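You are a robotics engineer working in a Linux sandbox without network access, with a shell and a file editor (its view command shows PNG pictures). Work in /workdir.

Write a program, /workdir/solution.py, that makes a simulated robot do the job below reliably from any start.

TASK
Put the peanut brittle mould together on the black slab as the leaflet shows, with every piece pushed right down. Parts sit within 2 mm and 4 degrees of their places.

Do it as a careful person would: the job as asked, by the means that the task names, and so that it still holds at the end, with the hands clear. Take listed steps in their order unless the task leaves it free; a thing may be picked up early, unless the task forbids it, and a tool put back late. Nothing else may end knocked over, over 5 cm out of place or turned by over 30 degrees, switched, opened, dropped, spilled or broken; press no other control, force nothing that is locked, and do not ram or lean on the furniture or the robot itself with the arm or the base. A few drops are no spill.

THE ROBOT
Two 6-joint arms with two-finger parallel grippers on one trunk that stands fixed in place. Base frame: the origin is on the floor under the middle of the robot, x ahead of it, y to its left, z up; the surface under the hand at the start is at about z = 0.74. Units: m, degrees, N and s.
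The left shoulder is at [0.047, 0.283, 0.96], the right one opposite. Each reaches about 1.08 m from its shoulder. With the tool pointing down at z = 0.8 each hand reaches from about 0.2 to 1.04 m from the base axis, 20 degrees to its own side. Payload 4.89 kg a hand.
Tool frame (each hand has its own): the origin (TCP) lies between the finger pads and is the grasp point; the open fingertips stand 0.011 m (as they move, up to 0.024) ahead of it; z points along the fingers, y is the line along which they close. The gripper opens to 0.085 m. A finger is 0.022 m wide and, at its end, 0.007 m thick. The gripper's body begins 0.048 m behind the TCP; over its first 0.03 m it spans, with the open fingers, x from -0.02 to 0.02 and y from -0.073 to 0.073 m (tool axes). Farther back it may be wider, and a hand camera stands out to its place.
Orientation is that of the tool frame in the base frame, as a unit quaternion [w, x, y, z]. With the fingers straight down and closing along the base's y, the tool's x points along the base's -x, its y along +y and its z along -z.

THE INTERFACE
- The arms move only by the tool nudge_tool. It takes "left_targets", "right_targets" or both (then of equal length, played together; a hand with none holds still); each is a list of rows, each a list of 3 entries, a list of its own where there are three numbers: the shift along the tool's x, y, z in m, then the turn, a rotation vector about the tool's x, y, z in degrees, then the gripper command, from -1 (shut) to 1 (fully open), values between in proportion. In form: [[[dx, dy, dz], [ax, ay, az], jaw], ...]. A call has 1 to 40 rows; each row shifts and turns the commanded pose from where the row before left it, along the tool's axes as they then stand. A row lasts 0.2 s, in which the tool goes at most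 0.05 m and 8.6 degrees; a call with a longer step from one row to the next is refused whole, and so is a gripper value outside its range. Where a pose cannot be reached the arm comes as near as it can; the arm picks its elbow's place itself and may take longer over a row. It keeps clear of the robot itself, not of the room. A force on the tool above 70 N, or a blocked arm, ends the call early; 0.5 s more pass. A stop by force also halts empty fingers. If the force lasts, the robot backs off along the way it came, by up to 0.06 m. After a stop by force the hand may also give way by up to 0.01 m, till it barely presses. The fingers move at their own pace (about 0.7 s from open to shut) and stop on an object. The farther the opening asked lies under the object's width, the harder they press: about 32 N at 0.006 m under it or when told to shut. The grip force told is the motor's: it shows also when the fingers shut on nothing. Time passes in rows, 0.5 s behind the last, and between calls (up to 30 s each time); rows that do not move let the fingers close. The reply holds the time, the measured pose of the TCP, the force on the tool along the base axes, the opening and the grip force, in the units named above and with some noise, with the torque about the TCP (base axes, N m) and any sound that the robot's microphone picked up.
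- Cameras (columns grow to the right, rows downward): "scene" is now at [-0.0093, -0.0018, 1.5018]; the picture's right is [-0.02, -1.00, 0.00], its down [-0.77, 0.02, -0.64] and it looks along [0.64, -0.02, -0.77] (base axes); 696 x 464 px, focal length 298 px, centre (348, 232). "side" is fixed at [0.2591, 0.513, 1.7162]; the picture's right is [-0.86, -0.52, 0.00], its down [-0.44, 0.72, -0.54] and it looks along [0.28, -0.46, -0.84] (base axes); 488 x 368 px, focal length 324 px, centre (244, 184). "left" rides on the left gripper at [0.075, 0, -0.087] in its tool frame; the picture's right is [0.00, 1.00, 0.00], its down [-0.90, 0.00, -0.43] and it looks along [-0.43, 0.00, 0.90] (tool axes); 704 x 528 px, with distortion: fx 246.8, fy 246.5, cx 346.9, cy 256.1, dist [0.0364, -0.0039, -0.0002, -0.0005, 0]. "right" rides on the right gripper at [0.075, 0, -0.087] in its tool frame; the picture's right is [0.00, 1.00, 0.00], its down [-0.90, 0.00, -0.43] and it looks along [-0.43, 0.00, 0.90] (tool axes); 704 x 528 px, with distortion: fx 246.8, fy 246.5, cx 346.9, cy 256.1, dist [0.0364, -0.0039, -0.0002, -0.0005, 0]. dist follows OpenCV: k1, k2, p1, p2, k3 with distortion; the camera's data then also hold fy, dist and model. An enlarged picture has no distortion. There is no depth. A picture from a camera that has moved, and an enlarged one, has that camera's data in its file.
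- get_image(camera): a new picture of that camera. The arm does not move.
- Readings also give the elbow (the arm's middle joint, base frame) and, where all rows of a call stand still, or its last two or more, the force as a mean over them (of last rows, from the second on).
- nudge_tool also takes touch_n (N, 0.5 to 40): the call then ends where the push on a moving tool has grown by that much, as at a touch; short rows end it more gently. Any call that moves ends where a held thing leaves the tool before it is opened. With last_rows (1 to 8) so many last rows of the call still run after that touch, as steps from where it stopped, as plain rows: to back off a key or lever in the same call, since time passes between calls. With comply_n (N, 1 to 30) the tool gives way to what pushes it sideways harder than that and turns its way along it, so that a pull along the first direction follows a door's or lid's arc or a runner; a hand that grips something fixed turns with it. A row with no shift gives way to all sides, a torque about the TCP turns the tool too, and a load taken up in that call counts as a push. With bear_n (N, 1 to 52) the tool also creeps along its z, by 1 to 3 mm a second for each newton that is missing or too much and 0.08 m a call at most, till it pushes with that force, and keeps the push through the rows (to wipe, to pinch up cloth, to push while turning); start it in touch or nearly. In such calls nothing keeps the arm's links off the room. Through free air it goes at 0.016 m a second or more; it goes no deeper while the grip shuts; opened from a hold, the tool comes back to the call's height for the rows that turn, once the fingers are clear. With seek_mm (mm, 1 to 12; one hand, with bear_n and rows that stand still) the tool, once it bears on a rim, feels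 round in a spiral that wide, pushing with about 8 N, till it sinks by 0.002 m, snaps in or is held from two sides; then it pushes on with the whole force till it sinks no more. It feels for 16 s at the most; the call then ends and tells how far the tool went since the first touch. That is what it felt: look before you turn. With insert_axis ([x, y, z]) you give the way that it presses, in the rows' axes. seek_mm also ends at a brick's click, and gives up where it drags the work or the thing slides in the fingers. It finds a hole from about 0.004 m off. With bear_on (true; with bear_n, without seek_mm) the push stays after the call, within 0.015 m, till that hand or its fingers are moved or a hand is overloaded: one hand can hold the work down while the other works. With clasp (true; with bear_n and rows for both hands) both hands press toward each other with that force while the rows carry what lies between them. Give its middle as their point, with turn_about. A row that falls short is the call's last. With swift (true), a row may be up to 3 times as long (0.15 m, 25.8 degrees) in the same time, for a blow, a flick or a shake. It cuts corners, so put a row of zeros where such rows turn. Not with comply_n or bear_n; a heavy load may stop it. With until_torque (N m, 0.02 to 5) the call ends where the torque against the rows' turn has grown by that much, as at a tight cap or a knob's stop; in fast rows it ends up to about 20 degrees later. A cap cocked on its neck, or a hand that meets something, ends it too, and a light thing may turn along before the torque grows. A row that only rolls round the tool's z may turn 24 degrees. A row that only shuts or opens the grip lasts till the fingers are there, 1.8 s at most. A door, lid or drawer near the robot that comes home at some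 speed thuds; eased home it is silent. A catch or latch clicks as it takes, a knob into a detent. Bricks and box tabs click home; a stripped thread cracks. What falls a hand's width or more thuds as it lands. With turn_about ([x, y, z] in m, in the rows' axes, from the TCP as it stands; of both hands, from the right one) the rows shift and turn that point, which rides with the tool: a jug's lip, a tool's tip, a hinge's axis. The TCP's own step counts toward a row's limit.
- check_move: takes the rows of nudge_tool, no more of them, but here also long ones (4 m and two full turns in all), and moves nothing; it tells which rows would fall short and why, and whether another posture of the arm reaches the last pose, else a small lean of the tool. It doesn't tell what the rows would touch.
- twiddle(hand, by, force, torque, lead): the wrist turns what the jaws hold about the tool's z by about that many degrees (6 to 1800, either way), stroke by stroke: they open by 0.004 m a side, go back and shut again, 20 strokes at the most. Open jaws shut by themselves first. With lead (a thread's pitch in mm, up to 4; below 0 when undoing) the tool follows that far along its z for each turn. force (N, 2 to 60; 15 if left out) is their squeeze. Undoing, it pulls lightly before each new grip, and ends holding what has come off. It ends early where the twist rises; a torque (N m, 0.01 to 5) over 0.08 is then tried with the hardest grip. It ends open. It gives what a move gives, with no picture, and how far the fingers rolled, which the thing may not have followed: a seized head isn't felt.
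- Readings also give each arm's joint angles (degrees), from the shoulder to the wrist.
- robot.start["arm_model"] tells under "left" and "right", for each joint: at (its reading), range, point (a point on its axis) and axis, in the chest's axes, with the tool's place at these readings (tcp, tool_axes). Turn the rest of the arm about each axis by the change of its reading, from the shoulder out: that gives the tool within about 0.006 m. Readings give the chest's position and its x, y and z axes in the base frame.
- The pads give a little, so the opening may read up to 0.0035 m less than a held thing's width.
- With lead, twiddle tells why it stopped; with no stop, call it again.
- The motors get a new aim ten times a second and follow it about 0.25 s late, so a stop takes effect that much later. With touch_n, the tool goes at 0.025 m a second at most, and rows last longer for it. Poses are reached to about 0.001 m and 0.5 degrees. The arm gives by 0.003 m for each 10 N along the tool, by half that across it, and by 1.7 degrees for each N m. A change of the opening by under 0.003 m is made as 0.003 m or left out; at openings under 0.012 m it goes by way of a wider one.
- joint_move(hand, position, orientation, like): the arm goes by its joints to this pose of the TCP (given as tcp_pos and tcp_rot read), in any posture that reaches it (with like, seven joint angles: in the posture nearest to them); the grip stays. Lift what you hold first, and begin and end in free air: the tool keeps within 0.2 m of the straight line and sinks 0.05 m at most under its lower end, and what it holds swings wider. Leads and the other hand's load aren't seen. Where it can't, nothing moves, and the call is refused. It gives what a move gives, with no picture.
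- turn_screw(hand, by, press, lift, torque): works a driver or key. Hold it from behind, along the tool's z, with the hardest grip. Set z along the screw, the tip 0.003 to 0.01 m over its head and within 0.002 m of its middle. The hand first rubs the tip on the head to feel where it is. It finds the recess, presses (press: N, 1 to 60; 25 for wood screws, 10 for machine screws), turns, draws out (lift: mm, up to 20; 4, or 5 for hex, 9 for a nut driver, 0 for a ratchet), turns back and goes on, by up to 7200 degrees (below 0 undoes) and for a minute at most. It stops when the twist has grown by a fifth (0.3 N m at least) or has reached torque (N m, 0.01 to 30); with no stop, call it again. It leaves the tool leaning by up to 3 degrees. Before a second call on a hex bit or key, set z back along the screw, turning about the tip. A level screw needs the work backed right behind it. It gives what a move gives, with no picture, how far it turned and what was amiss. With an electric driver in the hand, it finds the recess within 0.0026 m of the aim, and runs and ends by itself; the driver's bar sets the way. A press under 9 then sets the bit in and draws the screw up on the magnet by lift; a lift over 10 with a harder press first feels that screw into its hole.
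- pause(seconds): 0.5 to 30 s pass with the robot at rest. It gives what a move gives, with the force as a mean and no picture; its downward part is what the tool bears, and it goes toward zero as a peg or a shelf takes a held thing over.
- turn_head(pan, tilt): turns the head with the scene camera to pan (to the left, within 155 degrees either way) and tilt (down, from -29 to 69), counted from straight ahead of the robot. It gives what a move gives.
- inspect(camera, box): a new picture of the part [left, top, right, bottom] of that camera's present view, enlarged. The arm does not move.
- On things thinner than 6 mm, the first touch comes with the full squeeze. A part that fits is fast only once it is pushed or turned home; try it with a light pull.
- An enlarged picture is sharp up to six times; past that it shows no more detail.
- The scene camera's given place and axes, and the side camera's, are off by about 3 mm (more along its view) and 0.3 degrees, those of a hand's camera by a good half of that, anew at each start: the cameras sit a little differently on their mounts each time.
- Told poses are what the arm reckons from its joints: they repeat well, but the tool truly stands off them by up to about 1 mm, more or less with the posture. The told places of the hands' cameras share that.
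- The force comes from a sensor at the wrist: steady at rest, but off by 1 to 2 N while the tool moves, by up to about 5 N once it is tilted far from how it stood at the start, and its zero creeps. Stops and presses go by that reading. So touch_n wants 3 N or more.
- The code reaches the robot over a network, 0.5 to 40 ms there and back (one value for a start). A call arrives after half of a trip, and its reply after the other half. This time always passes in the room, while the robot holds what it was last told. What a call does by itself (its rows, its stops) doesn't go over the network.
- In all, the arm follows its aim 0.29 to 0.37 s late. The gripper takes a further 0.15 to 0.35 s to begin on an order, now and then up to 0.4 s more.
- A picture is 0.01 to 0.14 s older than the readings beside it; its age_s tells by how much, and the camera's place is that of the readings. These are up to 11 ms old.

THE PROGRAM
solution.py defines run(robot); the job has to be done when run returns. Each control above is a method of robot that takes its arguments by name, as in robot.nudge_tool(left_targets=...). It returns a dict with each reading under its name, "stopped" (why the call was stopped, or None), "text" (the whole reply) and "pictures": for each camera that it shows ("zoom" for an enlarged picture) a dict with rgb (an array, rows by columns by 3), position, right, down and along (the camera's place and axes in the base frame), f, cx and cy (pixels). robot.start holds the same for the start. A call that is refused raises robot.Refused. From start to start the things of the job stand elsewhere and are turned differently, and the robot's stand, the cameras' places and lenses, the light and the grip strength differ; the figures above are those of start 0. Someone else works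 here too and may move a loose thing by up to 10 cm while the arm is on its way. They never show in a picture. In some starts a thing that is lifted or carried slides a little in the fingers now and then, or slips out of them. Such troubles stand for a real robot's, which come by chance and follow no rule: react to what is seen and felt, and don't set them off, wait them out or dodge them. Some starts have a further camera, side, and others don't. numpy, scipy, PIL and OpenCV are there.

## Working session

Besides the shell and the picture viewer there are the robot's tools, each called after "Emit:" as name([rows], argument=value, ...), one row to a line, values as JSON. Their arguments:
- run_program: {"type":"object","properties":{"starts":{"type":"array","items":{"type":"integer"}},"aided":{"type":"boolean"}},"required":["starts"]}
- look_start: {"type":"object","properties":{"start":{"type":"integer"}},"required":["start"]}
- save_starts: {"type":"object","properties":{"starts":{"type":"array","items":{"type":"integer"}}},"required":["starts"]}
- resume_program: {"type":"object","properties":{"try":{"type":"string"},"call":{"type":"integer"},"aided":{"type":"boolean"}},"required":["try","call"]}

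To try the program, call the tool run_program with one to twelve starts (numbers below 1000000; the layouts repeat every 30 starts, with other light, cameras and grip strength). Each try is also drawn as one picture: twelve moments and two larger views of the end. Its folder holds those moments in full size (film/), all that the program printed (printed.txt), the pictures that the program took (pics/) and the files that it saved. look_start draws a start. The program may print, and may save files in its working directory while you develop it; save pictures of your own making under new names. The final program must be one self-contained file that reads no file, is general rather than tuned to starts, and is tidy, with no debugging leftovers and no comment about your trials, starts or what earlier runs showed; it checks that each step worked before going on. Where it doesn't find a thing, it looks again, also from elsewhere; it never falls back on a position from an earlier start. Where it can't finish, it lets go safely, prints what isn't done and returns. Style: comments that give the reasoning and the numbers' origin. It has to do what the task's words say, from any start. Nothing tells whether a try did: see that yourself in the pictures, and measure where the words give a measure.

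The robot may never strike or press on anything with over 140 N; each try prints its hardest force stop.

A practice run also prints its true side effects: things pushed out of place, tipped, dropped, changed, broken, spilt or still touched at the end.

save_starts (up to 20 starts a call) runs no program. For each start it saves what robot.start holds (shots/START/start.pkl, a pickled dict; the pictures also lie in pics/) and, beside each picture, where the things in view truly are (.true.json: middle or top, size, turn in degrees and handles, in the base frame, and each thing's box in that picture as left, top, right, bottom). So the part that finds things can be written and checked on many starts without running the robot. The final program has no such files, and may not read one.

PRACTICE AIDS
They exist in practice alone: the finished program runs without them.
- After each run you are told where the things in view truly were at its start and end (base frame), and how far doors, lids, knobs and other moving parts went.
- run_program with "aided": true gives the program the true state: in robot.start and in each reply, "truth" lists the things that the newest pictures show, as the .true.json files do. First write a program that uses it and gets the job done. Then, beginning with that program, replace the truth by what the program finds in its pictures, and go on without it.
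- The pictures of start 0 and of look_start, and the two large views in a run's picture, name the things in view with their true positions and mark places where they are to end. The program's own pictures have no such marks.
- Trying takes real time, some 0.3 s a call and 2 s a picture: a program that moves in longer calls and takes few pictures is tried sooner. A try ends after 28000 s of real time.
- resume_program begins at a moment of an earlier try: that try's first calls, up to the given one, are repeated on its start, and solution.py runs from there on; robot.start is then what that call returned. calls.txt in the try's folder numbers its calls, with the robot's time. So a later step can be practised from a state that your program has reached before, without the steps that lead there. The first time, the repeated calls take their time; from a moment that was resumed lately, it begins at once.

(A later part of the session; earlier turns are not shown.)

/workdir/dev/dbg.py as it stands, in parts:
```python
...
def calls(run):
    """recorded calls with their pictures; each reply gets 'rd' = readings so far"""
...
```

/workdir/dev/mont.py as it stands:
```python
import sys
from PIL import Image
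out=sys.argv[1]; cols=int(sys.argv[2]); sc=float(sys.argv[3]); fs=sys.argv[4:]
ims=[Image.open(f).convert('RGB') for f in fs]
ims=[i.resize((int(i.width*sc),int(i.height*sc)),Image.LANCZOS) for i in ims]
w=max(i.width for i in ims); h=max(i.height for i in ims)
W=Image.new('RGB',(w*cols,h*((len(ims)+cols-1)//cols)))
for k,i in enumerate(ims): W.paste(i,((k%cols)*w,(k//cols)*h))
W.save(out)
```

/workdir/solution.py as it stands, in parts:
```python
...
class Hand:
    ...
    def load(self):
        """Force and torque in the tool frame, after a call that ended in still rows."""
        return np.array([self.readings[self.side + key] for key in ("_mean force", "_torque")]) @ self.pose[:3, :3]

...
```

```bash
cd /workdir; cmp solution.py dev/final_074.py && cmp solution.py runs/075_start260/solution.py && echo same; cat runs/075_*/printed.txt
python3 - <<'E'
import numpy as np
D={260:"598 27 -97;525 37 83;671 17 -97;578 30 83;619 24 83;612 134 172;584 -80 172;608 96 -8;589 -42 173;603 62 -8;599 27 -8;594 -7 -8",
261:"549 85 -92;476 88 87;622 82 -92;529 86 88;571 84 87;554 193 177;545 -23 -3;553 155 -3;551 120 -3;550 85 -2;549 50 -2;547 15 -2",
262:"661 78 -85;588 72 95;734 85 -85;641 77 -85;682 81 -85;670 -29 5;652 186 5;655 148 5;658 113 5;661 78 5;664 44 5;668 9 5",
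263:"649 150 -90;577 150 90;723 150 -90;629 150 90;671 150 -90;650 258 0;650 42 0;650 220 0;650 185 0;650 150 0;650 115 0;650 80 0",
264:"593 188 -85;521 183 95;666 195 -85;573 187 -85;615 190 -85;585 296 5;602 81 -175;588 258 5;591 224 5;594 189 5;597 154 5;600 119 5",
265:"665 -16 -97;593 -7 83;737 -25 -97;644 -14 83;686 -19 83;652 -123 173;678 91 173;674 54 -7;669 19 -7;665 -16 -7;661 -51 -7;657 -85 -7",
266:"638 127 -92;565 129 -92;712 125 -92;618 128 88;660 126 88;635 19 178;642 235 178;641 197 -2;640 162 -2;639 127 -2;638 92 -2;637 57 -2",
267:"563 86 -95;490 93 85;636 80 -95;543 88 85;585 84 85;554 -21 175;573 194 175;570 156 -5;567 121 -5;564 86 -5;561 51 -5;558 16 -5",
268:"567 -29 -94;494 -24 86;640 -34 -94;546 -28 86;588 -31 86;574 78 -4;559 -137 -4;572 40 -4;569 5 -4;567 -29 -4;565 -64 -4;562 -99 -4",
269:"670 -10 -90;597 -10 90;743 -10 -90;649 -10 90;691 -10 90;670 98 0;671 -118 0;670 60 0;670 25 0;670 -10 0;670 -45 0;670 -80 0"}
S=[[(0,73),(0,-73)]]*2+[[(0,21),(0,-21)]]*2+[[(108.5,0),(-108.5,0)]]*2+[[(x,0) for x in(-70,-35,0,35,70)]]*5
for k,s in D.items():
    A=np.array([r.split() for r in s.split(';')],float); a=np.radians(A[0,2]); R=np.array([[np.cos(a),np.sin(a)],[-np.sin(a),np.cos(a)]])
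    e=[min(np.linalg.norm(R@(p[:2]-A[0,:2])-q) for q in c) for p,c in zip(A[1:],S)]
    print(k,'max off %.1f mm'%max(e),'max turn',np.abs((A[1:,2]-A[0,2]+45)%90-45).max())
E
python3 - <<'E'
import glob,json,os
for d in sorted(glob.glob('/workdir/runs/075_*')):
    ins=[c for c in (l.split() for l in open(d+'/calls.txt')) if c[3] in('inspect','get_image')]
    pics=sorted(p for p in glob.glob(d+'/pics/*.png') if not os.path.basename(p).startswith('000'))
    P=[json.load(open(p[:-4]+'.json'))['position'] for p in pics]; out=[];i=0
    while i<len(P):
        j=i
        while j<len(P) and P[j][2]>1.07: j+=1
        if j-i>=3 and i>5 and j<len(P): out.append((ins[i][1],[os.path.basename(pics[k])[:3] for k in (i-1,i,j)],j-i,'calls since last pic',int(ins[i][0])-int(ins[i-1][0]),'z',round(P[i-1][2],2)))
        i=max(j,i+1)
    print(d[-3:],*out,sep='\n   ')
E
python3 dev/mont.py /tmp/m.png 4 0.6 $(for d in runs/075_*; do ls $d/pics/*.png | tail -2 | head -1; done)
```

```text
same
260 max off 1.5 mm max turn 1.0
261 max off 1.6 mm max turn 1.0
262 max off 1.2 mm max turn 0.0
263 max off 1.1 mm max turn 0.0
264 max off 1.5 mm max turn 0.0
265 max off 0.7 mm max turn 0.0
266 max off 1.4 mm max turn 0.0
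267 max off 1.2 mm max turn 0.0
268 max off 1.4 mm max turn 0.0
269 max off 1.1 mm max turn 0.0
260
   ('690.0', ['338', '349', '355'], 3, 'calls since last pic', 10, 'z', 0.91)
261
262
   ('684.6', ['347', '350', '357'], 3, 'calls since last pic', 3, 'z', 1.02)
263
   ('134.9', ['070', '081', '088'], 3, 'calls since last pic', 9, 'z', 0.91)
   ('169.3', ['091', '103', '110'], 3, 'calls since last pic', 10, 'z', 0.9)
   ('821.9', ['401', '411', '418'], 3, 'calls since last pic', 9, 'z', 0.9)
264
265
266
   ('871.7', ['411', '414', '421'], 3, 'calls since last pic', 3, 'z', 1.02)
267
   ('710.7', ['355', '365', '371'], 3, 'calls since last pic', 9, 'z', 0.91)
268
   ('360.2', ['184', '194', '200'], 3, 'calls since last pic', 9, 'z', 0.89)
   ('712.9', ['357', '360', '373'], 6, 'calls since last pic', 3, 'z', 1.02)
   ('787.5', ['398', '400', '406'], 3, 'calls since last pic', 2, 'z', 1.02)
269
```

View /tmp/m.png

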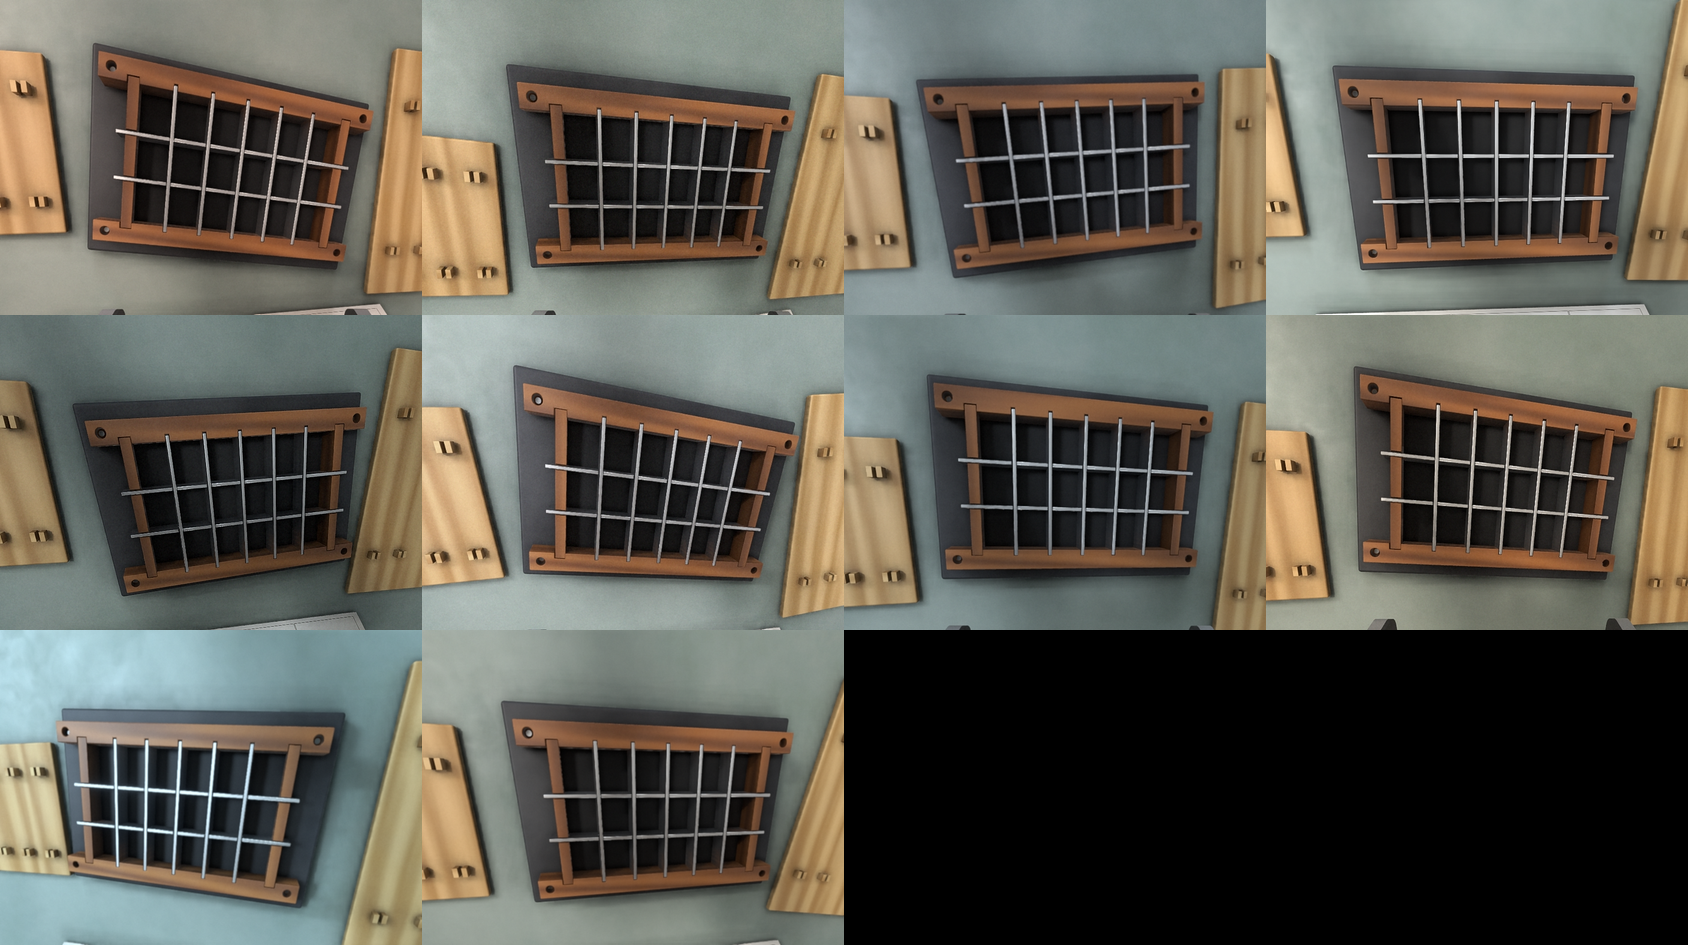

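```bash
cd /workdir; python3 - <<'E'
for s,t in ((260,690.0),(263,134.9),(263,169.3),(263,821.9),(267,710.7),(268,360.2)):
    C=[l.split() for l in open('runs/075_start%d/calls.txt'%s)]
    i=next(k for k,c in enumerate(C) if c[3]=='inspect' and float(c[1])==t); j=max(k for k in range(i) if C[k][3]=='inspect')
    print(s,t,[round(float(C[k][1])-float(C[k-1][1]),1) for k in range(j+1,i)])
E
R=runs/075_start; python3 dev/mont.py /tmp/m.png 4 0.6 ${R}260/pics/{338,349}_zoom.png ${R}263/pics/{070,081,091,103,401,411}_zoom.png ${R}267/pics/{355,365}_zoom.png ${R}268/pics/{184,194}_zoom.png; sed -n 1,40p solution.py
```

```text
260 690.0 [1.0, 4.1, 1.5, 2.7, 3.1, 1.3, 2.1, 3.1, 3.4]
263 134.9 [0.9, 4.2, 1.3, 2.4, 1.4, 2.0, 3.0, 3.1]
263 169.3 [1.0, 3.9, 1.3, 2.9, 3.5, 1.3, 2.1, 3.0, 2.9]
263 821.9 [1.0, 4.1, 1.3, 2.7, 1.3, 2.1, 4.4, 3.1]
267 710.7 [1.0, 4.0, 1.4, 1.8, 1.0, 2.0, 2.9, 3.2]
268 360.2 [1.0, 4.0, 1.3, 2.3, 1.3, 2.1, 3.7, 3.1]
"""Put the peanut brittle mould together on the slab, in the leaflet's order.

The two rails go onto the slab's pins with their grooves inward, then come the two end walls, the two
long dividers and the five short ones.  Each piece is
  - found by fitting its edge model to pictures of the hand cameras,
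  - picked up, and stood upright by a handover if it lay on its side,
  - lined up over its seat, felt into its guides and pushed down,
  - checked: its height is felt with the fingertips, and the whole mould is looked at again.
A step that does not work out raises Trouble, which leads to a new look and a new try.

Lengths are in metres, angles in degrees, forces in newtons, and poses are 4x4 matrices.
"""
import collections
import contextlib
import copy
import itertools

import cv2
import numpy as np
from scipy.spatial.transform import Rotation

MM = 0.001
X, Y, Z = np.eye(3)


class Trouble(Exception):
    """A step did not work out; `where` is the place that needs a new look before the next try."""

    def __init__(self, what, where=None):
        super().__init__(what)
        self.where = where


# ------------------------------------------------------------------------------------- geometry

def unit(v):
    return v / np.linalg.norm(v, axis=-1, keepdims=True)


def turn(vector):
```

View /tmp/m.png

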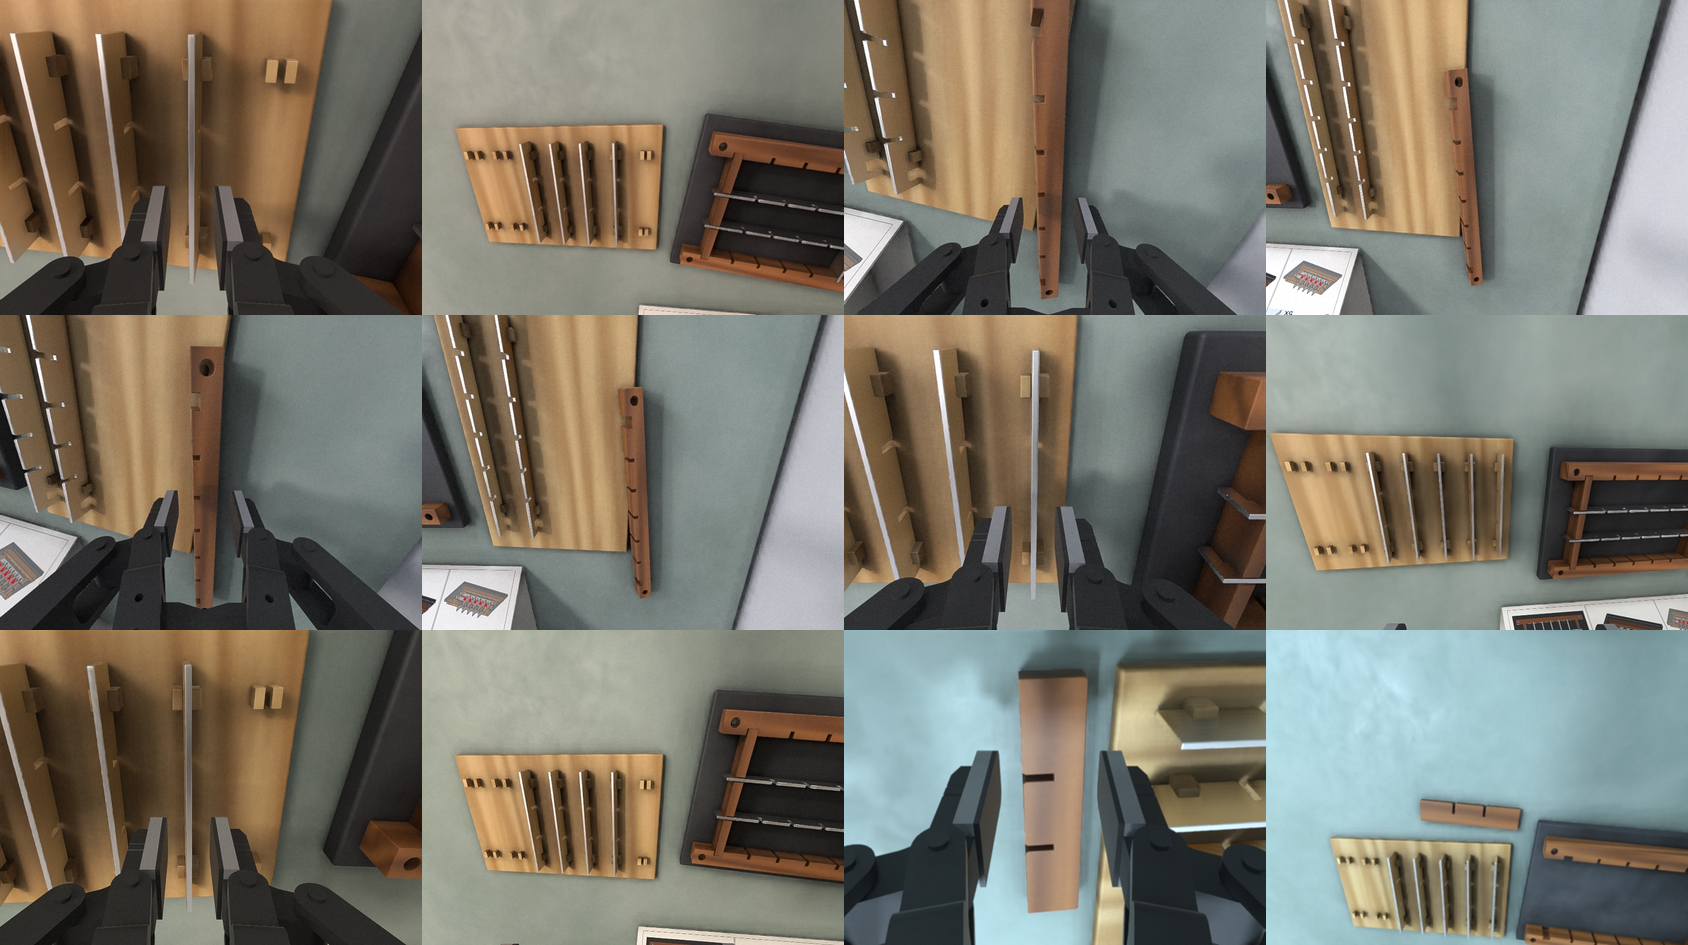

